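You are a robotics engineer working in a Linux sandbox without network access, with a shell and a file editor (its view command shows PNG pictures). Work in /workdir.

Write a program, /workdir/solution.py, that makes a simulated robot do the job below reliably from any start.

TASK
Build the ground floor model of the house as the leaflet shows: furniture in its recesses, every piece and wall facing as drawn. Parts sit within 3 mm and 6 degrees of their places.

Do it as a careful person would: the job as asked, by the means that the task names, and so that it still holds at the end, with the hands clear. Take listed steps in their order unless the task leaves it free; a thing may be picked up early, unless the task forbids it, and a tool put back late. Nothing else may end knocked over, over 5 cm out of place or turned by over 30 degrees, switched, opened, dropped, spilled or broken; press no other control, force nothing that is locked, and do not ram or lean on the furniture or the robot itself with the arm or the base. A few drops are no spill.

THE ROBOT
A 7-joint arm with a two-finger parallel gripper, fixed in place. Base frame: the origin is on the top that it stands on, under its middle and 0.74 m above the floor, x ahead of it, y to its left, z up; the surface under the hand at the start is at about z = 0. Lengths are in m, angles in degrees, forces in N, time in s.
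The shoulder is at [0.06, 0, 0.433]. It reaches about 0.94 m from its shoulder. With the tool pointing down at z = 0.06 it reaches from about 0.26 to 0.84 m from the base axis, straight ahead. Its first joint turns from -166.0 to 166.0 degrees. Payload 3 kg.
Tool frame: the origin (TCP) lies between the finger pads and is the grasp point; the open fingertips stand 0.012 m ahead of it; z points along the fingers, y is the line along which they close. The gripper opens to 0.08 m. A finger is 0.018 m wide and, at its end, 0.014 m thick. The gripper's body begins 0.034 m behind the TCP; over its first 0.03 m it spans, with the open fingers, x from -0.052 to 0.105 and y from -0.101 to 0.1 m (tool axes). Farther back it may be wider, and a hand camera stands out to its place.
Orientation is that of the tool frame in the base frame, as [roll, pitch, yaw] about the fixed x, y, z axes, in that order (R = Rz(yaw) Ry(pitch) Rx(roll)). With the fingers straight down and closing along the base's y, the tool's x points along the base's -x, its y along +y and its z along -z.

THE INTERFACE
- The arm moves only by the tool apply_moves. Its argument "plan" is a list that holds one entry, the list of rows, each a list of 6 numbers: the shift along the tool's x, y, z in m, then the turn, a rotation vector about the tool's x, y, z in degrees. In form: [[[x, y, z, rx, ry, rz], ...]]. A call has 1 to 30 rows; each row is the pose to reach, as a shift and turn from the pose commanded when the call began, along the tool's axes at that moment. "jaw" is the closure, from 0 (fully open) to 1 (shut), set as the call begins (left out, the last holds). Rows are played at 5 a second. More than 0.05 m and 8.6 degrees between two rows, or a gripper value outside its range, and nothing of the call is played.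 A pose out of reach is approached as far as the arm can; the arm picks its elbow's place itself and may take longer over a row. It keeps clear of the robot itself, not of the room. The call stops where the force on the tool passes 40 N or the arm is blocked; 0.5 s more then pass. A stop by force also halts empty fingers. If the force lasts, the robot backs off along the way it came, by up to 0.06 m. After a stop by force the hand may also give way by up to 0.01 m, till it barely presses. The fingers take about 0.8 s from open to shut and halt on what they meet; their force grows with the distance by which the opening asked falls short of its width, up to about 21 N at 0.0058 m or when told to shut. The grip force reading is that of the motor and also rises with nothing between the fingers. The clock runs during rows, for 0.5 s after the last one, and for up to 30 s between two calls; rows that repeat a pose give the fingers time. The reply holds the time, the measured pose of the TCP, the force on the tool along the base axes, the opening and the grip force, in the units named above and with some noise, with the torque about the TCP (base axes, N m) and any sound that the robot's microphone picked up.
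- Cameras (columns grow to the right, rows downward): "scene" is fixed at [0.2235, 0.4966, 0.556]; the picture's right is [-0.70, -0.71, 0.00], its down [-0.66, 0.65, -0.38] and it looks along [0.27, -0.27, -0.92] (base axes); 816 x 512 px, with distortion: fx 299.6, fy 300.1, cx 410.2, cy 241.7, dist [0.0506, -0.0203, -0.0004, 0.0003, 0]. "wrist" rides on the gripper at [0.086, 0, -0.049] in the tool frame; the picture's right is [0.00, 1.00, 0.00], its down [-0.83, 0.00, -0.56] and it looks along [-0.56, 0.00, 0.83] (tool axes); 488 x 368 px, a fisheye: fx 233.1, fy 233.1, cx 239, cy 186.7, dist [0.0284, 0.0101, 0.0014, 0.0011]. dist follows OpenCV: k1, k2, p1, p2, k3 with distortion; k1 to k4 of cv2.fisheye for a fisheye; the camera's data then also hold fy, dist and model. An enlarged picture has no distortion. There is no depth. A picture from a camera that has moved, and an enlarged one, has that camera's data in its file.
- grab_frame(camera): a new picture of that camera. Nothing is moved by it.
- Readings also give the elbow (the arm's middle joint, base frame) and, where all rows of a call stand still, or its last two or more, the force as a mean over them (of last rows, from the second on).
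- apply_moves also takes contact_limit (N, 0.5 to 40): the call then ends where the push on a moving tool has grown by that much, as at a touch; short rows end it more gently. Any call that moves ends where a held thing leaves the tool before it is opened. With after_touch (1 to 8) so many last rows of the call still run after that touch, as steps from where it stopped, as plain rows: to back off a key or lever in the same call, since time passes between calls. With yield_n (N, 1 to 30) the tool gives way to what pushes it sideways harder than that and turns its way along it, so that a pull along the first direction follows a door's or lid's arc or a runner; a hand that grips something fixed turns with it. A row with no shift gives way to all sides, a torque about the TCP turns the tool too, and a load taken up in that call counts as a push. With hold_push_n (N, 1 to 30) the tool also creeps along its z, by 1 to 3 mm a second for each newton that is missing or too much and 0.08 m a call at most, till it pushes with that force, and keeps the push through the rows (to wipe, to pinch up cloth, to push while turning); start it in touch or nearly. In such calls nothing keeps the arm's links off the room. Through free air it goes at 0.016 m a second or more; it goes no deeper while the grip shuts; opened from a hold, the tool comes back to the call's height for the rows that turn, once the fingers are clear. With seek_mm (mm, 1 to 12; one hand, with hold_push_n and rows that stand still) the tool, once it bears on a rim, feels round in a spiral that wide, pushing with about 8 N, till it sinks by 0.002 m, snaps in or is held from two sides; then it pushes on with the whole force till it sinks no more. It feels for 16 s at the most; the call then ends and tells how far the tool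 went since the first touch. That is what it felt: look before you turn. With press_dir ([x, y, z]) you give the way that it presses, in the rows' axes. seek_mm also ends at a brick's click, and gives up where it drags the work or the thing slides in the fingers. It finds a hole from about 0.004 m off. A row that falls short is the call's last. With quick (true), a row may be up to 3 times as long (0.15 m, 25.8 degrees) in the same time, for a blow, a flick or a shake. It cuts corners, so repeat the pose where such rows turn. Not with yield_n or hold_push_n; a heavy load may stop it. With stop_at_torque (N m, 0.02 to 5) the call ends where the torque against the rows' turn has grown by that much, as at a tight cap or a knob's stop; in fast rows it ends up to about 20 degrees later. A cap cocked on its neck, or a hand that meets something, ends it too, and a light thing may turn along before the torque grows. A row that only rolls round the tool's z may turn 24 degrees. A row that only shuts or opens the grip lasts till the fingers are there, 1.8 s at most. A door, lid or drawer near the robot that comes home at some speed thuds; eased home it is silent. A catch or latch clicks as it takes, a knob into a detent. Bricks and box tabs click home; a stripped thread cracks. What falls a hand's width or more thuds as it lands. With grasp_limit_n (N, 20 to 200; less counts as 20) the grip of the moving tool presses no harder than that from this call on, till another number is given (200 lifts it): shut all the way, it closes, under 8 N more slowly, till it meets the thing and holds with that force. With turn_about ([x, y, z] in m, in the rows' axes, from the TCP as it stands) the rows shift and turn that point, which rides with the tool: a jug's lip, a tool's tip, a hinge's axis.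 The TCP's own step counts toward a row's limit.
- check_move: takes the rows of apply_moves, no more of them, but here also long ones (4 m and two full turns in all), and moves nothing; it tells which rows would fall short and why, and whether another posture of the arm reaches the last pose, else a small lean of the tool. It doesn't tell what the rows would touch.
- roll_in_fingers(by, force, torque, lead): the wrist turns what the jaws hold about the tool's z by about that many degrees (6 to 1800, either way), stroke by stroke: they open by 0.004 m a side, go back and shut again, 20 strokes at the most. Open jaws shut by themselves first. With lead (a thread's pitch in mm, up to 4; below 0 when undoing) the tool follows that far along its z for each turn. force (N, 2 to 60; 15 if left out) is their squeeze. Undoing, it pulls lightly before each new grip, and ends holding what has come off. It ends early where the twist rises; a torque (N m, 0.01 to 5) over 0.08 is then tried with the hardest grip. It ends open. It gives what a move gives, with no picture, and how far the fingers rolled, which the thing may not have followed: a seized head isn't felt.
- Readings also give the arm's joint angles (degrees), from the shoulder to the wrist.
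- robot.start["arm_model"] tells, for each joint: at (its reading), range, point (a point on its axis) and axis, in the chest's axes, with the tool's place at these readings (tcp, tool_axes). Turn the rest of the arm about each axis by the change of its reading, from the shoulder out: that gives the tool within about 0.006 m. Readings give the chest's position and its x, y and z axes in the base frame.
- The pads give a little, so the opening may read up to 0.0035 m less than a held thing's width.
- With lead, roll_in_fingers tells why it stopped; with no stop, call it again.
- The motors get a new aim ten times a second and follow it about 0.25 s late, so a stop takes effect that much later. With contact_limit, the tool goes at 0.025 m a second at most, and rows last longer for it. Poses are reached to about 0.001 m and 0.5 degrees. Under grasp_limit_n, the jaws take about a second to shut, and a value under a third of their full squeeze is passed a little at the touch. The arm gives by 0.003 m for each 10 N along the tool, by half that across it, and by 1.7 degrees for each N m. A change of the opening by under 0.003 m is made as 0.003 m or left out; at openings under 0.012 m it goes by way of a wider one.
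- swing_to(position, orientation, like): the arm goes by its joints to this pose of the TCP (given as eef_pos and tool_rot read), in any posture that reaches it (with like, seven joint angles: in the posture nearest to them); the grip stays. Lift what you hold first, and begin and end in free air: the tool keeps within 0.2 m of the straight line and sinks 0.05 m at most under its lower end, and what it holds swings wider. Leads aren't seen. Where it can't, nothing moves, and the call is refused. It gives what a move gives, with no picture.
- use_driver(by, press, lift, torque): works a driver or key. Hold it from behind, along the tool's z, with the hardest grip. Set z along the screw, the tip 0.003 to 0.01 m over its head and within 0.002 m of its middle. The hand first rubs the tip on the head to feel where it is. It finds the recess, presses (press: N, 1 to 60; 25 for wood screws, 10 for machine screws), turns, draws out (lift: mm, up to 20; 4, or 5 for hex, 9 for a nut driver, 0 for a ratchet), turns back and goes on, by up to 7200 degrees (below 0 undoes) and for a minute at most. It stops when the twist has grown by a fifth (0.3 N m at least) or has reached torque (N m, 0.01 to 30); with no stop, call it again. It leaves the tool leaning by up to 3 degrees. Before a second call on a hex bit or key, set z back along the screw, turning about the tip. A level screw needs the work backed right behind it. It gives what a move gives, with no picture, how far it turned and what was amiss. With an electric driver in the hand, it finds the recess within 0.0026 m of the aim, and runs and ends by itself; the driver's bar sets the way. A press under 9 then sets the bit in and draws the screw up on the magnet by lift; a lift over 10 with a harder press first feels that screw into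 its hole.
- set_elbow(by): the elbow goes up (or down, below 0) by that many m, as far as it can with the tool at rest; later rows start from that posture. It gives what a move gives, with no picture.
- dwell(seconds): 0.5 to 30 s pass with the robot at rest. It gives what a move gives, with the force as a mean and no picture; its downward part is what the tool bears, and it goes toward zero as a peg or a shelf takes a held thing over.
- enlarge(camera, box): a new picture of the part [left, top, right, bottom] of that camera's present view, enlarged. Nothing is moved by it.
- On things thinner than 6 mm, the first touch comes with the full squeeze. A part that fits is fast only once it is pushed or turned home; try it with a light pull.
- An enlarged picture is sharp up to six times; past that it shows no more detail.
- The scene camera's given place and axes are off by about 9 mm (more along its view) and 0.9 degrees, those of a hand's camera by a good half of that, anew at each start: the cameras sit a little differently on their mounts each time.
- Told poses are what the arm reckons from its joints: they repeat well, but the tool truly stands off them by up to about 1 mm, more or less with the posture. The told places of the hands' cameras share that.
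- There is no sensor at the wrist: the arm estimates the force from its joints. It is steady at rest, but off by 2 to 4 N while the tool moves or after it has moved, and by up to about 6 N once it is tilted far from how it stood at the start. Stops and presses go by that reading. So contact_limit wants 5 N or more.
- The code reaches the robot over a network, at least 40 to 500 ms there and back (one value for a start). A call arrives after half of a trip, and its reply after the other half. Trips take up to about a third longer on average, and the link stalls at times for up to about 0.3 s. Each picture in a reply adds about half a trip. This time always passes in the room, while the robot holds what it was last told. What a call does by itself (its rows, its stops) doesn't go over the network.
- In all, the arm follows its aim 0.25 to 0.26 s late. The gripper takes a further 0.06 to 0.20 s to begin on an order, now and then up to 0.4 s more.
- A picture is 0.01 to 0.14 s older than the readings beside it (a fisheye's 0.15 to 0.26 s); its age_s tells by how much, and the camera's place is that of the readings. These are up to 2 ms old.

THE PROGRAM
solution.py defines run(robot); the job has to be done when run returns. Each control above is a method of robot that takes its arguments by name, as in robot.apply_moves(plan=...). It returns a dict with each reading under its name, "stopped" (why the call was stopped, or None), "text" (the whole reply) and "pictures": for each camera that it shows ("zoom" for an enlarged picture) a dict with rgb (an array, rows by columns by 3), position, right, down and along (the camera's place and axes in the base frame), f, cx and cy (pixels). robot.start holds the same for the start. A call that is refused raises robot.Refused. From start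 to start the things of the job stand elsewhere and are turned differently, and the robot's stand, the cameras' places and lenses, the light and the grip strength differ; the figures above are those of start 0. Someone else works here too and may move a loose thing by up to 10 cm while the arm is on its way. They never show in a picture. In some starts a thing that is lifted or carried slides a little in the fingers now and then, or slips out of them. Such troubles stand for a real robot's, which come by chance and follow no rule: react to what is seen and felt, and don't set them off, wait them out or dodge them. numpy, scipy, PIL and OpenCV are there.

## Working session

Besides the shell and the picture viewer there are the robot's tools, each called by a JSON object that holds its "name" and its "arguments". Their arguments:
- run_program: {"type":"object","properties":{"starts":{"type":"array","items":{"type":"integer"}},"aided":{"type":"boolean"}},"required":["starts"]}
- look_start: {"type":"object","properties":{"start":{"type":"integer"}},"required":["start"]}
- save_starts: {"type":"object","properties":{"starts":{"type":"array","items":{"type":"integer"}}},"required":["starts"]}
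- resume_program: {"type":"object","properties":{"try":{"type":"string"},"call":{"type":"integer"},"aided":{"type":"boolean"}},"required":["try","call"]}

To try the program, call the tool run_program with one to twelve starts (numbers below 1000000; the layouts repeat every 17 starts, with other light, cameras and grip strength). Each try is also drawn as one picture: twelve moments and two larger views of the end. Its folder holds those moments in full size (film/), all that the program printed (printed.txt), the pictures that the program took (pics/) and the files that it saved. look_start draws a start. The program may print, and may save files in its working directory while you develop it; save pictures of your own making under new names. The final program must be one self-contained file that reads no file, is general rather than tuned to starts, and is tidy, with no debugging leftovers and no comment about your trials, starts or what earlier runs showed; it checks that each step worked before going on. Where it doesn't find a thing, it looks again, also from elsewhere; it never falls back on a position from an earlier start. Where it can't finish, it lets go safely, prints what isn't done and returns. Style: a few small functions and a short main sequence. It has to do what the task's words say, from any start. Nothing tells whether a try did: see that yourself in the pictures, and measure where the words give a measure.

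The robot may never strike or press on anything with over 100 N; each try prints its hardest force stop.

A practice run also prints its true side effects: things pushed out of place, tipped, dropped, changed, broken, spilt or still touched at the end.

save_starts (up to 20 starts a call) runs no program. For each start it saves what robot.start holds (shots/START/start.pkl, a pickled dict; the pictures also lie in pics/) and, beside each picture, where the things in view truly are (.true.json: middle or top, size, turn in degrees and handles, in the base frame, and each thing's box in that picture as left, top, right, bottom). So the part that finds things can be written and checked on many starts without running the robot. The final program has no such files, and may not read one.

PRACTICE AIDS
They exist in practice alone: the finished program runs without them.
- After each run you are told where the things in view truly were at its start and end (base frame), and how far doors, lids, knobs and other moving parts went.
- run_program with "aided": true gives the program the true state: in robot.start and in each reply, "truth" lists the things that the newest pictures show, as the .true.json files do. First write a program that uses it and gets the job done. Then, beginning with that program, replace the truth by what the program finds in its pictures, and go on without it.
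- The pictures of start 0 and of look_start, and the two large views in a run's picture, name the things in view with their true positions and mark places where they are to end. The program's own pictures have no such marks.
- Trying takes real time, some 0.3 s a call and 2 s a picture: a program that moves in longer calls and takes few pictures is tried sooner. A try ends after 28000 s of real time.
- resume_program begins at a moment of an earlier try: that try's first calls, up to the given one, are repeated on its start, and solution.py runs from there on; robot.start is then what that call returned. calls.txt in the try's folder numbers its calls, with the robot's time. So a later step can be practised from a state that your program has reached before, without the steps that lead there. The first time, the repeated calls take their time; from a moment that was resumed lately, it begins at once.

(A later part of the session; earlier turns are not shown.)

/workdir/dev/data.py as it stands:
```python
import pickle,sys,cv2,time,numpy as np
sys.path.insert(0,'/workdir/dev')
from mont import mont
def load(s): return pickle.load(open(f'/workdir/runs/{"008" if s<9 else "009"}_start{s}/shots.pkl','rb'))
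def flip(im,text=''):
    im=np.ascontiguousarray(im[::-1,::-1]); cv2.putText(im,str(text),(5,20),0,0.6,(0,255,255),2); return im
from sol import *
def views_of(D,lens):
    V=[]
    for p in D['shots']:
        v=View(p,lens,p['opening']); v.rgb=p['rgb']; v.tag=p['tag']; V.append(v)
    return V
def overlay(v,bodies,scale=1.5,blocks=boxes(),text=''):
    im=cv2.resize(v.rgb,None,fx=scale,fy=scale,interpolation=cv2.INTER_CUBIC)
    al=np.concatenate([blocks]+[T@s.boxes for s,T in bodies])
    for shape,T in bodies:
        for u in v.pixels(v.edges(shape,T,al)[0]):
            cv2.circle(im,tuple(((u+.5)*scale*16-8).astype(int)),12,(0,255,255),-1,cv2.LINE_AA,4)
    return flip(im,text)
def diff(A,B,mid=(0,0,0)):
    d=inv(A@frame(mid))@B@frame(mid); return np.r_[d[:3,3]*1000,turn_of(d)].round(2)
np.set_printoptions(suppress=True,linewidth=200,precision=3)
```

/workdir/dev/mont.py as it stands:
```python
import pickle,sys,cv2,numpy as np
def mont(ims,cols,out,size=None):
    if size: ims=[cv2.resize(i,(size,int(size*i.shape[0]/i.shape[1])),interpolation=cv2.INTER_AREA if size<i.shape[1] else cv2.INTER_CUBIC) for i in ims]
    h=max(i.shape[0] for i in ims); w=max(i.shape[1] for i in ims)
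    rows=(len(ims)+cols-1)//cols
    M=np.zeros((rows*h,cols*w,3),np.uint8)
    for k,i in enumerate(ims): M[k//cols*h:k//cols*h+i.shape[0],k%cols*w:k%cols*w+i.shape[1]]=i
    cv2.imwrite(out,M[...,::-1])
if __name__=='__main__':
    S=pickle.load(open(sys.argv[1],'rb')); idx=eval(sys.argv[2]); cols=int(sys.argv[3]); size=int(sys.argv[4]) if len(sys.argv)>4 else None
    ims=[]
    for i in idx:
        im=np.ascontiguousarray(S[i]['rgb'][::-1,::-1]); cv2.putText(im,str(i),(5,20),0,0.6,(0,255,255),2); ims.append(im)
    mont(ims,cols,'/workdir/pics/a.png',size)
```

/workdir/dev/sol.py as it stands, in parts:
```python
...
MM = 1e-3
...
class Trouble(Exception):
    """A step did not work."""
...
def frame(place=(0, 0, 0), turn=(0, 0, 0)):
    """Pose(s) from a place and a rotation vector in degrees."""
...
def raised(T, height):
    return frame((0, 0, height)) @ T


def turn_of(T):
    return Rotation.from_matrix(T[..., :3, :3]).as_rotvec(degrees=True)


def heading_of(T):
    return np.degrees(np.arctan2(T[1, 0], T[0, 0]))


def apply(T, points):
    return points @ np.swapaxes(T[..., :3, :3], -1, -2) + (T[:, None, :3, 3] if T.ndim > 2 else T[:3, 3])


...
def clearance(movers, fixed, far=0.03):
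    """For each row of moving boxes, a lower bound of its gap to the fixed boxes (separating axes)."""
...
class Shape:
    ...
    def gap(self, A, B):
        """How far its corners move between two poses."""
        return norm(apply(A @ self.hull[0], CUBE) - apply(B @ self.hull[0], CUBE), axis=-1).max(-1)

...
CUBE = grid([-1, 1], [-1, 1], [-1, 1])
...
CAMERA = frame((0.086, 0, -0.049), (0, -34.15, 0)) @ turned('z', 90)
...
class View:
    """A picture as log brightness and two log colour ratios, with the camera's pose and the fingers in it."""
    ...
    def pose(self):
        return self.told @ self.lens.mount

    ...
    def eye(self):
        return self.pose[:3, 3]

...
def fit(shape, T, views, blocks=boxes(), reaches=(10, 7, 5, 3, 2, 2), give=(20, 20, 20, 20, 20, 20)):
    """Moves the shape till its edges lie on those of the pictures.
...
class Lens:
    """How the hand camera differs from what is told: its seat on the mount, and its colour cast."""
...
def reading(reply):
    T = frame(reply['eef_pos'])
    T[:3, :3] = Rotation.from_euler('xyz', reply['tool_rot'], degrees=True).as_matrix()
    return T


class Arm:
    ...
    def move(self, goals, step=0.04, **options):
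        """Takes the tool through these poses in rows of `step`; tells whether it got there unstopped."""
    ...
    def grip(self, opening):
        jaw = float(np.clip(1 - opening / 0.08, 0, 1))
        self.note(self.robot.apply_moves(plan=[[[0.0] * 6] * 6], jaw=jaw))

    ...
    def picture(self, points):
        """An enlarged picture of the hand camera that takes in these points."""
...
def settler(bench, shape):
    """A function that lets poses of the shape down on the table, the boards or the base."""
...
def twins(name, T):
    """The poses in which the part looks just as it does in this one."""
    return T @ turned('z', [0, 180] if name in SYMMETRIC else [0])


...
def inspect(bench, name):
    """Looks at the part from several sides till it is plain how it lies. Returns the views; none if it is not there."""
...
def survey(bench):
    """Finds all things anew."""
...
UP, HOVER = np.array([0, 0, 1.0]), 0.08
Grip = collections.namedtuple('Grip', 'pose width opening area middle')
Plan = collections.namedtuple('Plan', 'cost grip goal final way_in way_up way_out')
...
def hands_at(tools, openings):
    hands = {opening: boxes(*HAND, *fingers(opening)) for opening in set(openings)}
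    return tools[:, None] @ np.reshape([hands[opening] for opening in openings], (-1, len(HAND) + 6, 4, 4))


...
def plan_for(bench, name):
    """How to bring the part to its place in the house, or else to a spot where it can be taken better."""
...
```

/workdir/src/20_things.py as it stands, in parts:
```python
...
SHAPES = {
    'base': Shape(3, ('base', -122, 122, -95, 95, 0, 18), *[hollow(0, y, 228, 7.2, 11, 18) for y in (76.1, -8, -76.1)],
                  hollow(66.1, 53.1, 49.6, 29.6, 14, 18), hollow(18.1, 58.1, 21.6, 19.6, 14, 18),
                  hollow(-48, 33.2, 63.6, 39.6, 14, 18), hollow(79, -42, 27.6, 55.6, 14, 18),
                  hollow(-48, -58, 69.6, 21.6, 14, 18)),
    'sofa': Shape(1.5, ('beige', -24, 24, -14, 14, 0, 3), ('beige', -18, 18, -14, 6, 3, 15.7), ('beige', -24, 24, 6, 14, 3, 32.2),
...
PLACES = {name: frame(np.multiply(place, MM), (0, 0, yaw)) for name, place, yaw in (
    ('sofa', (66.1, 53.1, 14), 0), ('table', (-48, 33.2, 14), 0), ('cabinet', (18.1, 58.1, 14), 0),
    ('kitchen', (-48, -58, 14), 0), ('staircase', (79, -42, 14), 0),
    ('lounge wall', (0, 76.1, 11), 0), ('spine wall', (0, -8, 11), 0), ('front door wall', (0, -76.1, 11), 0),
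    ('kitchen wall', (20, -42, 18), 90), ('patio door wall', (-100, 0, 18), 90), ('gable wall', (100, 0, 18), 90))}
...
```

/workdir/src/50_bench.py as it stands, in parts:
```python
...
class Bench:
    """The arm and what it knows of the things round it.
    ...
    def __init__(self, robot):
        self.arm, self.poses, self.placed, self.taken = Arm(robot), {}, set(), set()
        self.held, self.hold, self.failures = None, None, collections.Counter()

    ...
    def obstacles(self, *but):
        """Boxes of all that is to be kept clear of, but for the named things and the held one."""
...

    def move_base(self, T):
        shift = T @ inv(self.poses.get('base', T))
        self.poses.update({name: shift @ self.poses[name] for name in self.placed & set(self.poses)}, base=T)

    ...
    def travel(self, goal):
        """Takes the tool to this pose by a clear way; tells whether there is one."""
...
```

```bash
cd /workdir && cat > src/80_placing.py <<'E'

# ---------------------------------------------------------------- taking and placing

def check_hold(bench):
    if bench.arm.opening < bench.plan.grip.width - 0.0045:
        raise Trouble('it is not between the fingers')


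def take(bench, name, views):
    """Grips the part as planned and lifts it clear."""
    arm, shape, plan, T = bench.arm, SHAPES[name], bench.plan, bench.poses[name]
    openings = np.minimum(plan.grip.opening + np.array([0.01, 0.005, 0]), 0.08)
    gaps = clearance(hands_at(np.array([T @ plan.grip.pose] * 3), openings), bench.obstacles(name), 0.004)
    arm.grip(openings[gaps.argmax()])
    if not bench.travel(frame(plan.way_in) @ T @ plan.grip.pose):
        raise Trouble('there is no way to it')
    view, blocks = arm.picture(apply(T @ shape.hull[0], CUBE * (1 + 0.02 / shape.size))), bench.blocks(name)
    seen, quality = fit(shape, T, [view], blocks, (14, 10, 7, 5, 3, 2), (2, 2, 2, 2, 2, 2))
    if quality < 0.25 or shape.gap(T, seen) > 0.006:
        raise Trouble('it has moved')
    bench.poses[name] = T = fit(shape, T, [view, *views], blocks, (7, 5, 3, 2), (1, 1, 1, 1, 1, 1))[0]
    if not arm.move(T @ plan.grip.pose, step=0.005, contact_limit=8):
        raise Trouble('the hand met something')
    off = inv(T @ plan.grip.pose) @ arm.pose
    arm.grip(0)
    bench.taken.add(name)
    bench.placed.discard(name)
    check_hold(bench)
    bench.held, bench.hold = name, inv(plan.grip.pose @ frame(off[:3, 3] * [1, 0, 1], turn_of(off) * [0, 1, 0]))
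    if not arm.move([raised(arm.pose, 0.011 if 'wall' in name else 0.003), frame(plan.way_up) @ arm.pose], step=0.008):
        raise Trouble('it did not come free')


def sight(bench):
    """Measures, in one picture, how the part sits in the fingers and where the base is."""
    arm, name, shape = bench.arm, bench.held, SHAPES[bench.held]
    both_places = np.array([arm.pose @ bench.hold, bench.poses['base'] @ bench.plan.goal])
    view = arm.picture(apply(both_places @ shape.hull[0], CUBE * (1 + 0.04 / shape.size)).reshape(-1, 3))
    across = abs(bench.hold[1, :3]) > 0.7
    give = np.r_[np.where(across, 1, 1), np.where(across, 1, 0.3)]
    T, quality = fit(shape, arm.pose @ bench.hold, [view], bench.blocks(name), (14, 10, 7, 5, 3, 2, 2), give)
    if quality < 0.25:
        raise Trouble('it has slid in the fingers')
    bench.hold = inv(arm.pose) @ T
    T, quality = fit(SHAPES['base'], bench.level_base(), [view], bench.blocks('base'), (10, 7, 5, 3, 2, 2), (3, 3, 0.1, 0.02, 0.02, 1))
    if quality < 0.2:
        raise Trouble('the base has moved')
    bench.move_base(T)


def over_goal(bench, height):
    """The tool's pose that has the held part this high over its goal."""
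    return raised(bench.poses['base'] @ bench.plan.goal, height) @ inv(bench.hold)


def line_up(bench, height):
    """Brings the held part to this height and steers it by sight till it is right over its place."""
    arm, shape = bench.arm, SHAPES[bench.held]
    for _ in range(4):
        if not arm.move(over_goal(bench, height), step=0.005, contact_limit=7):
            raise Trouble('it met something on the way down')
        sight(bench)
        if shape.gap(arm.pose @ bench.hold, over_goal(bench, height) @ bench.hold) < 0.4 * MM + height / 50:
            return


def height_over_goal(bench):
    return (bench.arm.pose @ inv(over_goal(bench, 0)) @ bench.poses['base'] @ bench.plan.goal - bench.poses['base'] @ bench.plan.goal)[2, 3]


def put(bench):
    """Lowers the held part into its place, or on the table, and lets go."""
    arm, name, plan = bench.arm, bench.held, bench.plan
    if not bench.travel(over_goal(bench, HOVER)):
        raise Trouble('there is no way to its place')
    check_hold(bench)
    if plan.final:
        sight(bench)
        for height in (0.06, 0.031) if PLACES[name][2, 3] > 0.017 else (0.022 - PLACES[name][2, 3],):
            line_up(bench, height)
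    else:
        arm.move(over_goal(bench, 0.012), step=0.005, contact_limit=7)
    arm.move(over_goal(bench, -0.001 if plan.final else -0.005), step=0.0012, contact_limit=6)
    let_go(bench)


def let_go(bench):
    arm, name = bench.arm, bench.held
    bench.poses[name], bench.held = arm.pose @ bench.hold, None
    arm.grip(max(bench.plan.grip.opening, arm.opening + 0.007))
    arm.move([frame(bench.plan.way_out * 0.4) @ arm.pose], step=0.005)
    arm.move([frame(bench.plan.way_out * 0.6) @ arm.pose], step=0.015)


def is_seated(bench, name, views):
    """Whether these pictures show the part in its place."""
    if norm(bench.poses[name][:3, 3] - (bench.poses['base'] @ PLACES[name])[:3, 3]) > 0.02:
        return False
    base, quality = fit(SHAPES['base'], bench.poses['base'], views, bench.blocks('base'), (7, 5, 3, 2, 2), (3, 3, 1, 0.3, 0.3, 1))
    off = inv(twins(name, base @ PLACES[name])) @ bench.poses[name]
    return bool(((norm(off[:, :3, 3], axis=1) < 0.002) & (norm(turn_of(off), axis=1) < 3)).any())

E
cat > src/90_main.py <<'E'

# ---------------------------------------------------------------- the job

def locate(bench, name):
    """Close pictures of the part, wherever it now is."""
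    for _ in range(2):
        views = inspect(bench, name) if name in bench.poses else []
        if views:
            return views
        bench.placed.discard(name)
        survey(bench)
    raise Trouble('it is not to be found')


def recover(bench):
    """Gets the hand clear after a step that did not work."""
    arm = bench.arm
    if bench.held and arm.opening < bench.plan.grip.width - 0.0045:
        bench.poses[bench.held] = settler(bench, SHAPES[bench.held])((arm.pose @ bench.hold)[None])[0]
        bench.held = None
    if not bench.held:
        arm.grip(arm.opening + 0.008)
    if arm.pose[2, 3] < 0.12:
        arm.move(arm.pose @ frame((0, 0, -0.05)), step=0.008)


def install(bench, name):
    """Brings the part to its place and sees that it sits there; tells whether it does."""
    for _ in range(8):
        try:
            if not bench.held:
                views = locate(bench, name)
                if is_seated(bench, name, views):
                    bench.placed.add(name)
                    return True
                bench.plan = plan_for(bench, name)
                take(bench, name, views)
            put(bench)
        except Trouble as why:
            print(f'{name}: {why}')
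            bench.failures[name] += 1
            recover(bench)
    return False


def run(robot):
    bench = Bench(robot)
    try:
        survey(bench)
        all(install(bench, name) for name in PLACES)
    except Trouble as why:
        print(why)
    missing = [name for name in PLACES if name not in bench.placed]
    print('Not in place: ' + ', '.join(missing) if missing else 'The ground floor is built.')
E
python3 - <<'E'
s=open('src/50_bench.py').read()
s=s.replace("self.held, self.hold, self.failures = None, None, collections.Counter()","self.held, self.hold, self.plan, self.failures = None, None, None, collections.Counter()")
s=s.replace('''    def move_base(self, T):''','''    def level_base(self):
        T = self.poses['base']
        return frame(T[:3, 3], (0, 0, heading_of(T)))

    def move_base(self, T):''')
open('src/50_bench.py','w').write(s)
E
cat > dev/hook_log.py <<'E'


# ======== development hook
import pickle, time, sys, traceback
np.set_printoptions(suppress=True, linewidth=200, precision=2)
LOG = dict(views=[], events=[])
_G = globals(); _B = [None]; _F = open('log.txt', 'w')
def log(*a): print(*a, file=_F, flush=True)
def dd(A, B):
    d = inv(A) @ B; return np.r_[d[:3, 3] * 1000, turn_of(d)].round(1)
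def _name(shape): return next((n for n, s in SHAPES.items() if s is shape), 'rack')
_vi = View.__init__
def _view(self, picture, lens, opening):
    _vi(self, picture, lens, opening); self.id = len(LOG['views'])
    p = dict(picture); p['rgb'] = cv2.imencode('.jpg', picture['rgb'][..., ::-1], [1, 97])[1]; b = _B[0]
    LOG['views'].append(dict(picture=p, opening=opening, mount=lens.mount.copy(), cast=lens.cast.copy(), poses=dict(b.poses), held=b.held, hold=b.hold, plan=b.plan and tuple(b.plan._replace(grip=tuple(b.plan.grip))), placed=set(b.placed), why=sys._getframe(2).f_code.co_name))
View.__init__ = _view
_bi = Bench.__init__
def _bench(self, robot): _B[0] = self; _bi(self, robot)
Bench.__init__ = _bench
def wrap(name, after=None, before=None):
    f = _G[name]
    def g(*a, **k):
        if before: before(*a, **k)
        t = time.process_time()
        try: r = f(*a, **k)
        except Trouble as e:
            log('  !!', name, e); raise
        if after: after(r, time.process_time() - t, *a, **k)
        return r
    _G[name] = g
def _fit(r, t, shape, T, views, *a, **k):
    who = sys._getframe(2).f_code.co_name
    if who in ('take', 'sight', 'is_seated', 'sight_hold', 'sight_base'): log('    fit', who, _name(shape), 'v', [v.id for v in views], 'q %.2f' % r[1], dd(T, r[0]))
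wrap('fit', _fit)
wrap('recognise', lambda r, t, b, n, v: log('  recognise', n, [x.id for x in v], '%.2f %.2f' % r[1:], (apply(r[0], SHAPES[n].middle) * 1000).round(1), 'yaw %.1f tilt %.1f' % (heading_of(r[0]), np.degrees(np.arccos(min(1, r[0][2, 2]))))))
wrap('find_large', lambda r, t, s, *a: log('  large', _name(s), None if r is None else ((r[:3, 3] * 1000).round(1), round(heading_of(r), 1))))
wrap('calibrate', lambda r, t, b, v: log('  mount', dd(np.eye(4), b.arm.lens.mount), 'cast', b.arm.lens.cast, 'base', dd(np.eye(4), b.poses['base'])))
def _tilt(T): return round(np.degrees(np.arccos(np.clip(-T[2, 2], -1, 1))))
wrap('plan_for', lambda p, t, b, n: log('  plan', n, 'final' if p.final else 'PARK', 'c%.1f' % p.cost, 'tilt', _tilt(b.poses[n] @ p.grip.pose), _tilt(b.poses['base'] @ p.goal @ p.grip.pose), 'w%.1f o%.1f a%d' % (p.grip.width * 1e3, p.grip.opening * 1e3, p.grip.area * 1e6), (p.grip.pose[:3, 3] * 1e3).round(), 'in', (p.way_in * 1e3).round(), 'up', (p.way_up * 1e3).round(), '%.0fs' % t))
wrap('install', lambda r, t, b, n: log('==', n, r, 'cpu %.0f' % t), lambda b, n: log('>>', n, 'call', _N[0]))
wrap('is_seated', lambda r, t, b, n, v: log('  seated', r, dd(b.poses['base'] @ PLACES[n], b.poses[n])) if n in b.taken else None)
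_N = [0]
class Spy:
    def __init__(self, robot): self.r = robot; self.start = robot.start; self.Refused = robot.Refused
    def __getattr__(self, n):
        f = getattr(self.r, n)
        def g(**k):
            r = f(**k); _N[0] += 1; b = _B[0]
            if n not in ('enlarge', 'check_move'):
                opts = {a: v for a, v in k.items() if a not in ('plan', 'position', 'orientation', 'like')}
                odd = r.get('stopped') or 'short' in r['text'] or 'reach' in r['text']
                if odd or (n == 'apply_moves' and opts) or n == 'swing_to':
                    rel = dd(b.poses['base'] @ b.plan.goal, reading(r) @ b.arm.trim @ b.hold) if b.held else ''
                    log('    #%d' % _N[0], n, opts, 'F', r.get('force'), 'w%.1f' % (r['grip_width'] * 1e3), rel, r['text'][:r['text'].find('time:')][:200].replace('\n', ' ') if odd else '')
                LOG['events'].append((_N[0], n, opts, r['text']))
            return r
        return g
_run = run
def run(robot):
    t = time.time()
    try: _run(Spy(robot))
    except Exception: log(traceback.format_exc()); print(traceback.format_exc()[-600:])
    finally:
        log('real %.0f cpu %.0f' % (time.time() - t, time.process_time()))
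        pickle.dump(LOG, open('log.pkl', 'wb'))
E
./build log
```

```text
(no output)
```

{"name": "run_program", "arguments": {"starts": [10]}}

```text
start 10: the program ran to its end; ended at 8975 s after 2665 calls; force stops 0; side effects: none; picture: runs/011_start10/film.png
truly, at the start (base frame, m): model base middle [0.467, 0.317, 0.009], turned -179.0 degrees; front door wall middle [0.127, 0.294, 0.04], turned 0.0 degrees; spine wall middle [0.127, 0.344, 0.04], turned 0.0 degrees; lounge wall middle [0.127, 0.394, 0.04], turned 0.0 degrees; kitchen wall middle [0.755, 0.3, 0.036], turned 0.0 degrees; patio door wall middle [0.755, 0.35, 0.036], turned 0.0 degrees; gable wall middle [0.755, 0.4, 0.036], turned 0.0 degrees; model table middle [0.232, 0.244, 0.023], turned 144.0 degrees; model kitchen middle [0.317, 0.12, 0.017], turned 77.0 degrees; model cabinet middle [0.728, 0.252, 0.037], turned -143.0 degrees; model sofa middle [0.719, 0.126, 0.017], turned 85.0 degrees; model staircase middle [0.783, 0.152, 0.031], turned 158.0 degrees; leaflet middle [0.502, 0.561, 0.133], turned 6.0 degrees; parts board middle [0.127, 0.289, 0.009], turned 0.0 degrees; parts board middle [0.755, 0.295, 0.009], turned 0.0 degrees
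truly, at the end (base frame, m): model base middle [0.467, 0.317, 0.009], turned -179.0 degrees; front door wall middle [0.127, 0.294, 0.04], turned 0.0 degrees; spine wall middle [0.127, 0.344, 0.04], turned 0.0 degrees; lounge wall middle [0.127, 0.394, 0.04], turned 0.0 degrees; kitchen wall middle [0.755, 0.3, 0.036], turned 0.0 degrees; patio door wall middle [0.755, 0.35, 0.036], turned 0.0 degrees; gable wall middle [0.755, 0.4, 0.036], turned 0.0 degrees; model table middle [0.516, 0.285, 0.029], turned -179.0 degrees; model kitchen middle [0.514, 0.376, 0.031], turned 1.0 degrees; model cabinet middle [0.449, 0.259, 0.043], turned -179.0 degrees; model sofa middle [0.401, 0.263, 0.031], turned -179.0 degrees; model staircase middle [0.783, 0.152, 0.031], turned 158.0 degrees; parts board middle [0.127, 0.289, 0.009], turned 0.0 degrees
table: there is no way to its place
kitchen: it is not to be found
staircase: it is not to be found
staircase: it is not to be found
staircase: it is not to be found
staircase: it is not to be found
staircase: it is not to be found
staircase: it is not to be found
staircase: there is no way to take hold of it
staircase: it is not to be found
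Not in place: staircase, lounge wall, spine wall, front door wall, kitchen wall, patio door wall, gable wall
```

```bash
cd /workdir; grep -v swing_to runs/011_start10/log.txt | cut -c1-200 | head -120; tail -1 runs/011_start10/log.txt
```

```text
  large base (array([455.7, 332.2,  -2. ]), np.float64(-179.0))
  large leaflet (array([496.6, 477.5,   1.9]), np.float64(5.9))
  large rack (array([143.1, 291.9,   0.8]), np.float64(-0.1))
  large rack (array([740.6, 307.7,  -3.6]), np.float64(0.6))
  mount [-8.4  2.6 -0.3 -0.  -0.9 -0.1] cast [4.65 0.31 0.4 ] base [ 465.6  318.4    0.1   -0.    -0.1 -179.1]
  large leaflet (array([510.4, 467.3,   2.8]), np.float64(5.9))
  large rack (array([126.6, 290.3,   1.1]), np.float64(-0.3))
  large rack (array([752.8, 296.6,   1.7]), np.float64(0.3))
  recognise table [12, 13] 0.55 0.03 [231.4 244.7  23.7] yaw -36.0 tilt 0.4
  recognise staircase [14, 15] 0.29 0.29 [-165.9  302.5   13. ] yaw -179.9 tilt 131.3
  recognise staircase [14, 15, 16] 0.23 0.23 [-173.2  293.9   25.9] yaw 179.9 tilt 178.5
  recognise staircase [17, 18] 0.42 0.40 [-166.5  343.8   20.5] yaw 180.0 tilt 137.1
  recognise staircase [17, 18, 19] 0.28 0.27 [-177.3  338.1   18.1] yaw 179.9 tilt 149.7
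  recognise staircase [20, 21] 0.32 0.31 [-166.6  267.4   27.5] yaw -179.9 tilt 91.4
  recognise staircase [20, 21, 22] 0.28 0.26 [-173.2  265.5   12.2] yaw 180.0 tilt 145.9
  recognise staircase [23, 24] 0.17 0.16 [-176.   415.1    8.1] yaw -179.9 tilt 136.6
  recognise sofa [25, 26] 0.22 0.17 [ 78.  207.7  36. ] yaw 158.4 tilt 54.9
  recognise sofa [25, 26, 27] 0.17 0.17 [ 76.9 207.2  35.6] yaw 156.3 tilt 55.7
  recognise sofa [28, 29] 0.38 0.36 [ 57.2 195.7  24.6] yaw 0.6 tilt 170.2
  recognise sofa [28, 29, 30] 0.38 0.33 [ 57.1 195.8  24.7] yaw 0.5 tilt 170.4
  recognise kitchen [31, 32] 0.42 0.34 [316.4 121.   17.3] yaw -103.3 tilt 1.2
  recognise cabinet [33, 34] 0.62 0.37 [727.3 253.4  37.8] yaw -143.4 tilt 0.3
  recognise staircase [42, 43] 0.46 0.44 [-171.1  357.8   21.6] yaw -0.2 tilt 138.5
  recognise staircase [42, 43, 44] 0.25 0.24 [-171.2  357.8   21.5] yaw -0.2 tilt 138.6
  recognise staircase [45, 46] 0.44 0.43 [-166.1  176.7   31.5] yaw -179.9 tilt 85.0
  recognise staircase [45, 46, 47] 0.40 0.39 [-167.9  152.    22.3] yaw 180.0 tilt 91.4
  recognise staircase [45, 46, 47, 48] 0.40 0.40 [-165.   174.4   36.3] yaw -179.9 tilt 87.2
  recognise staircase [45, 46, 47, 48, 49] 0.40 0.40 [-166.   166.    31.3] yaw -180.0 tilt 101.5
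>> sofa call 177
  recognise sofa [50, 51] 0.25 0.25 [ 40.1 203.1  30.9] yaw 155.9 tilt 56.4
  recognise sofa [50, 51, 52] 0.26 0.22 [ 58.5 202.   30.3] yaw -180.0 tilt 51.7
  large base (array([465.8, 318.9,  -0.4]), np.float64(-179.0))
  large leaflet (array([510.2, 466.4,   3.8]), np.float64(6.0))
  large rack (array([125.9, 290.1,   1.3]), np.float64(-0.2))
  large rack (array([753.1, 296.7,   1.4]), np.float64(0.3))
  mount [-8.3  2.5 -0.3 -0.1 -0.9 -0.1] cast [4.74 0.3  0.4 ] base [ 465.7  318.5   -0.     0.    -0.1 -179. ]
  large leaflet (array([510.1, 466.6,   3.9]), np.float64(6.0))
  large rack (array([126.1, 290. ,   1. ]), np.float64(-0.2))
  large rack (array([753.3, 296.9,   1.3]), np.float64(0.2))
  recognise table [65, 66] 0.59 0.03 [231.  244.8  23.2] yaw 144.1 tilt 0.2
  recognise staircase [67, 68] 0.29 0.29 [-160.7  289.    29.8] yaw 0.0 tilt 157.1
  recognise staircase [67, 68, 69] 0.28 0.27 [-172.7  291.4   27. ] yaw 0.1 tilt 91.8
  recognise staircase [70, 71] 0.32 0.31 [-167.2  248.3   26.6] yaw -179.9 tilt 91.4
  recognise staircase [70, 71, 72] 0.26 0.21 [-164.7  226.3   37.4] yaw -180.0 tilt 62.2
  recognise staircase [73, 74] 0.30 0.26 [-177.4  368.5   28.1] yaw 0.1 tilt 176.5
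  recognise staircase [73, 74, 75] 0.24 0.23 [-164.9  384.8   15.6] yaw 179.9 tilt 135.8
  recognise staircase [76, 77] 0.22 0.21 [-176.2  203.3   33.3] yaw -178.5 tilt 40.6
  recognise sofa [78, 79] 0.49 0.47 [ 75.3 210.2  28.1] yaw -9.0 tilt 129.8
  recognise sofa [78, 79, 80] 0.28 0.27 [ 57.3 214.3  37.7] yaw 155.2 tilt 126.7
  recognise sofa [81, 82] 0.44 0.31 [718.2 127.1  17.4] yaw 85.3 tilt 0.3
  recognise kitchen [83, 84] 0.33 0.30 [ 62.4 207.5  30.3] yaw -173.2 tilt 129.6
  recognise kitchen [83, 84, 85] 0.41 0.22 [ 52.8 204.4  27.7] yaw 171.2 tilt 129.2
  recognise cabinet [86, 87] 0.59 0.34 [727.1 253.7  37.1] yaw -142.6 tilt 0.3
  recognise staircase [95, 96] 0.34 0.29 [-166.8  175.7   30.3] yaw -179.9 tilt 104.5
  recognise staircase [95, 96, 97] 0.35 0.33 [-166.7  172.5   30.8] yaw -179.9 tilt 104.4
  recognise staircase [95, 96, 97, 98] 0.32 0.31 [-166.3  169.3   31.2] yaw -179.8 tilt 107.1
  recognise staircase [95, 96, 97, 98, 99] 0.33 0.32 [-166.3  169.3   31.1] yaw -179.8 tilt 108.1
  recognise sofa [100, 101] 0.46 0.33 [718.  127.1  17.5] yaw 85.2 tilt 0.2
  plan sofa final c4.0 tilt 0 0 w48.0 o55.0 a212 [ 0.  0. 25.] in [-0. -0. 50.] up [ 0.  0. 50.] 1s
    #356 apply_moves {'jaw': 0.1875} F [0.1, 0.4, 0.6] w65.0  
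    fit take sofa v [102] q 0.68 [-0.4  0.5  0.4 -0.6  0.  -0. ]
    fit take sofa v [102, 100, 101] q 0.53 [ 0.   0.1 -0.4  0.  -0.3  0.1]
    #362 apply_moves {'contact_limit': 8} F [0.1, -0.7, 0.4] w65.0  
    #363 apply_moves {'jaw': 1.0} F [0.2, -0.8, 0.6] w47.7  
    fit sight sofa v [103] q 0.75 [-0.2  0.2  0.1 -0.2  0.   0. ]
    fit sight base v [103] q 0.69 [-0.4  0.5  0.  -0.   0.  -0.1]
    #369 apply_moves {'contact_limit': 7} F [0.5, -0.5, 0.4] w47.7 [-0.4 -0.7  8.5 -0.3  0.1  0.2] 
    fit sight sofa v [104] q 0.81 [-0.   0.7  0.4  0.8  0.   0. ]
    fit sight base v [104] q 0.62 [ 0.2  0.3  0.1 -0.  -0.   0.1]
    #371 apply_moves {'contact_limit': 7} F [1.5, -0.6, 0.9] w47.7 [-0.1  0.5  7.9  0.4 -0.4 -0.4] 
    fit sight sofa v [105] q 0.75 [-0.   0.3  0.2  0.4  0.1  0. ]
    fit sight base v [105] q 0.62 [-0.  -0.1  0.1 -0.  -0.   0. ]
    #373 apply_moves {'contact_limit': 7} F [1.0, -0.6, 0.8] w47.7 [ 0.1  0.1  8.  -0.2 -0.1  0.1] 
    fit sight sofa v [106] q 0.80 [ 0.  -0.2 -0.2 -0.1  0.   0. ]
    fit sight base v [106] q 0.63 [-0.  -0.2  0.1 -0.  -0.   0. ]
    #375 apply_moves {'contact_limit': 6} F [0.7, -0.1, 1.4] w47.7 [-0.1  0.2  1.3 -0.1  0.1  0.1] 
    #376 apply_moves {'jaw': 0.3125} F [0.4, 0.0, 0.7] w54.7  
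  recognise sofa [107, 108] 0.45 0.26 [400.4 264.1  31. ] yaw -179.0 tilt 0.3
    fit is_seated base v [107, 108] q 0.67 [ 0.1 -0.4 -0.5 -0.2 -0.  -0.1]
  seated True [ 0.5 -0.5  0.6 -0.2 -0.2 -0. ]
== sofa True cpu 116
>> table call 385
  recognise table [109, 110] 0.54 0.03 [230.8 244.5  22.7] yaw 144.2 tilt 0.3
  plan table final c6.4 tilt 0 0 w30.0 o37.0 a108 [-9.  0. 30.] in [ 0. -0. 50.] up [ 0.  0. 50.] 2s
    #394 apply_moves {'jaw': 0.4125} F [0.9, -0.3, 0.6] w46.7  
    fit take table v [111] q 0.71 [-0.4 -0.4  0.7 -0.1  0.1  0.1]
    fit take table v [111, 109, 110] q 0.67 [-0.  -0.1  0.1  0.   0.   0. ]
    #398 apply_moves {'contact_limit': 8} F [0.1, -0.1, 0.6] w46.7  
    #399 apply_moves {'jaw': 1.0} F [0.0, -0.1, 0.6] w29.1  
    fit sight table v [112] q 0.65 [-0.6 -0.1 -1.4  0.   2.4 -0.1]
    fit sight base v [112] q 0.74 [-0.1 -0.6  0.  -0.  -0.  -0.1]
    #404 apply_moves {'contact_limit': 7} F [0.0, 0.1, -0.1] w28.8 [-0.1  0.4  8.1  0.1  0.2 -0.2] 
    fit sight table v [113] q 0.65 [-0.7 -0.1  0.3  0.1  0.3 -0.1]
    fit sight base v [113] q 0.69 [-0.4 -0.   0.1 -0.  -0.  -0. ]
    #406 apply_moves {'contact_limit': 7} F [0.4, 0.0, 0.5] w28.8 [-0.2  0.3  8.4  0.1 -0.1  0.3] 
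    fit sight table v [114] q 0.67 [-0.1 -0.   0.1  0.1  0.2 -0.1]
    fit sight base v [114] q 0.71 [ 0.1  0.2 -0.  -0.  -0.   0. ]
    #408 apply_moves {'contact_limit': 7} F [0.4, 0.0, 0.5] w28.8 [-0.3  0.3  8.3  0.2  0.1  0.2] 
    fit sight table v [115] q 0.67 [-0.1 -0.   0.   0.   0.  -0. ]
    fit sight base v [115] q 0.70 [ 0.  0.  0. -0. -0. -0.]
    #410 apply_moves {'contact_limit': 7} F [1.0, -0.4, 0.8] w28.8 [ 0.9 -0.3  7.6 -0.4 -0.3 -0.4] 
    fit sight table v [116] q 0.69 [ 0.1  0.  -0.1  0.  -0.1 -0. ]
    fit sight base v [116] q 0.70 [ 0.  0.  0. -0. -0.  0.]
    #412 apply_moves {'contact_limit': 6} F [1.0, -0.3, 1.0] w28.8 [-0.3  0.4  0.6 -0.1  0.1  0.1] 
    #413 apply_moves {'jaw': 0.5375000000000001} F [1.1, -0.5, 0.3] w36.8  
  recognise table [117, 118] 0.52 0.21 [514.9 286.2  29.3] yaw 0.9 tilt 0.7
    fit is_seated base v [117, 118] q 0.66 [ 0.6 -0.2 -0.2 -0.2 -0.  -0. ]
  seated True [  -0.2   -0.5    0.4   -0.4   -0.9 -180. ]
== table True cpu 7
>> cabinet call 422
  recognise cabinet [119, 120] 0.68 0.48 [727.2 253.3  37.7] yaw -143.2 tilt 0.1
  plan cabinet final c2.0 tilt 0 0 w12.8 o19.8 a320 [ 0.  0. 50.] in [-0. -0. 50.] up [ 0.  0. 50.] 1s
    #430 apply_moves {'jaw': 0.6275} F [1.4, -1.2, 0.1] w29.8  
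    fit take cabinet v [121] q 0.76 [ 0.3 -0.1  0.3 -0.3  0.4  0.4]
    fit take cabinet v [121, 119, 120] q 0.75 [ 0.1 -0.1  0.  -0.2 -0.1 -0. ]
    #436 apply_moves {'contact_limit': 8} F [1.1, 0.1, 1.1] w29.8  
    #437 apply_moves {'jaw': 1.0} F [1.1, 0.2, 1.1] w12.5  
    fit sight cabinet v [122] q 0.78 [-0.   0.2 -0.3 -0.  -0.2  0. ]
    fit sight base v [122] q 0.74 [ 0.8  0.  -0.  -0.   0.   0. ]
    #441 apply_moves {'contact_limit': 7} F [1.1, 0.0, 0.5] w12.5 [-0.1  0.3  8.3  0.   0.4 -0.1] 
real 5672 cpu 1785
```

```bash
cd /workdir
python3 - <<'E'
s=open('dev/hook_log.py').read()
s=s.replace("            r = f(**k); _N[0] += 1; b = _B[0]","            if time.time() - _T0 > CAP: raise RuntimeError('dev time cap')\n            r = f(**k); _N[0] += 1; b = _B[0]")
s=s.replace("_N = [0]","_N = [0]; _T0 = time.time(); CAP = 1100")
s=s.replace("log('>>', n, 'call', _N[0])","log('>>', n, 'call', _N[0], 'real %.0f' % (time.time() - _T0))")
open('dev/hook_log.py','w').write(s)
E
cat > dev/replay.py <<'E'
import sys,re,glob; sys.path.insert(0,'/workdir/dev')
from data import *
import sol
class Rb: pass
class Run:
    def __init__(s,name):
        s.dir=sorted(glob.glob(f'/workdir/runs/{name}*'))[-1]; s.L=pickle.load(open(s.dir+'/log.pkl','rb')); s.V=s.L['views']; s.text=open(s.dir+'/log.txt').read()
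        s.start=int(s.dir.split('start')[1].split('_')[0])
    def lens(s,k):
        L=Lens(); L.mount=s.V[k]['mount']; L.cast=s.V[k]['cast']; return L
    def view(s,k,lens=None):
        e=s.V[k]; p=dict(e['picture']); p['rgb']=np.ascontiguousarray(cv2.imdecode(p['rgb'],1)[...,::-1]); v=View(p,lens or s.lens(k),e['opening']); v.rgb=p['rgb']; v.id=k; return v
    def bench(s,k):
        r=Rb(); r.start=pickle.load(open(f'/workdir/shots/{s.start%17}/start.pkl','rb')); B=Bench(r); e=s.V[k]
        B.poses=dict(e['poses']); B.held=e['held']; B.hold=e['hold']; B.placed=set(e['placed']); B.arm.lens=s.lens(k); B.arm.opening=e['opening']
        p=e['picture']; T=frame(p['position']); T[:3,:3]=np.c_[p['right'],p['down'],p['along']]; B.arm.pose=T@inv(CAMERA)
        if e['plan']: B.plan=Plan(*e['plan']); B.plan=B.plan._replace(grip=Grip(*B.plan.grip))
        return B
    def show(s,ids,cols=4,size=370,names=None,out='/workdir/pics/a.png',after=1):
        ims=[]
        for k in ids:
            v=s.view(k); e=s.V[min(k+after,len(s.V)-1)]; P=dict(e['poses']); h=s.V[k]['held']
            if h and e['held']==h: P[h]=v.told@inv(CAMERA)@e['hold']
            ims.append(cv2.resize(overlay(v,[(SHAPES[n],T) for n,T in P.items() if names is None or n in names],1.5,text=f"{k} {s.V[k]['why']}"),(size,size),interpolation=cv2.INTER_AREA))
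        ims+=[ims[0]*0]*(-len(ims)%cols)
        cv2.imwrite(out,np.vstack([np.hstack(ims[i:i+cols]) for i in range(0,len(ims),cols)])[...,::-1])
E
python3 -c "
import sys; sys.path.insert(0,'dev')
from replay import *
R=Run('011'); print(len(R.V)); R.show([2,3,45,46,28,29,83,84],names=['staircase','sofa','kitchen'])
"; grep -c . runs/011_start10/calls.txt; grep -c swing runs/011_start10/calls.txt; grep -n "recognise staircase" runs/011_start10/log.txt | grep "\[7[0-9][0-9]\." | cut -c1-150 | head
```

```text
793
2665
321
```

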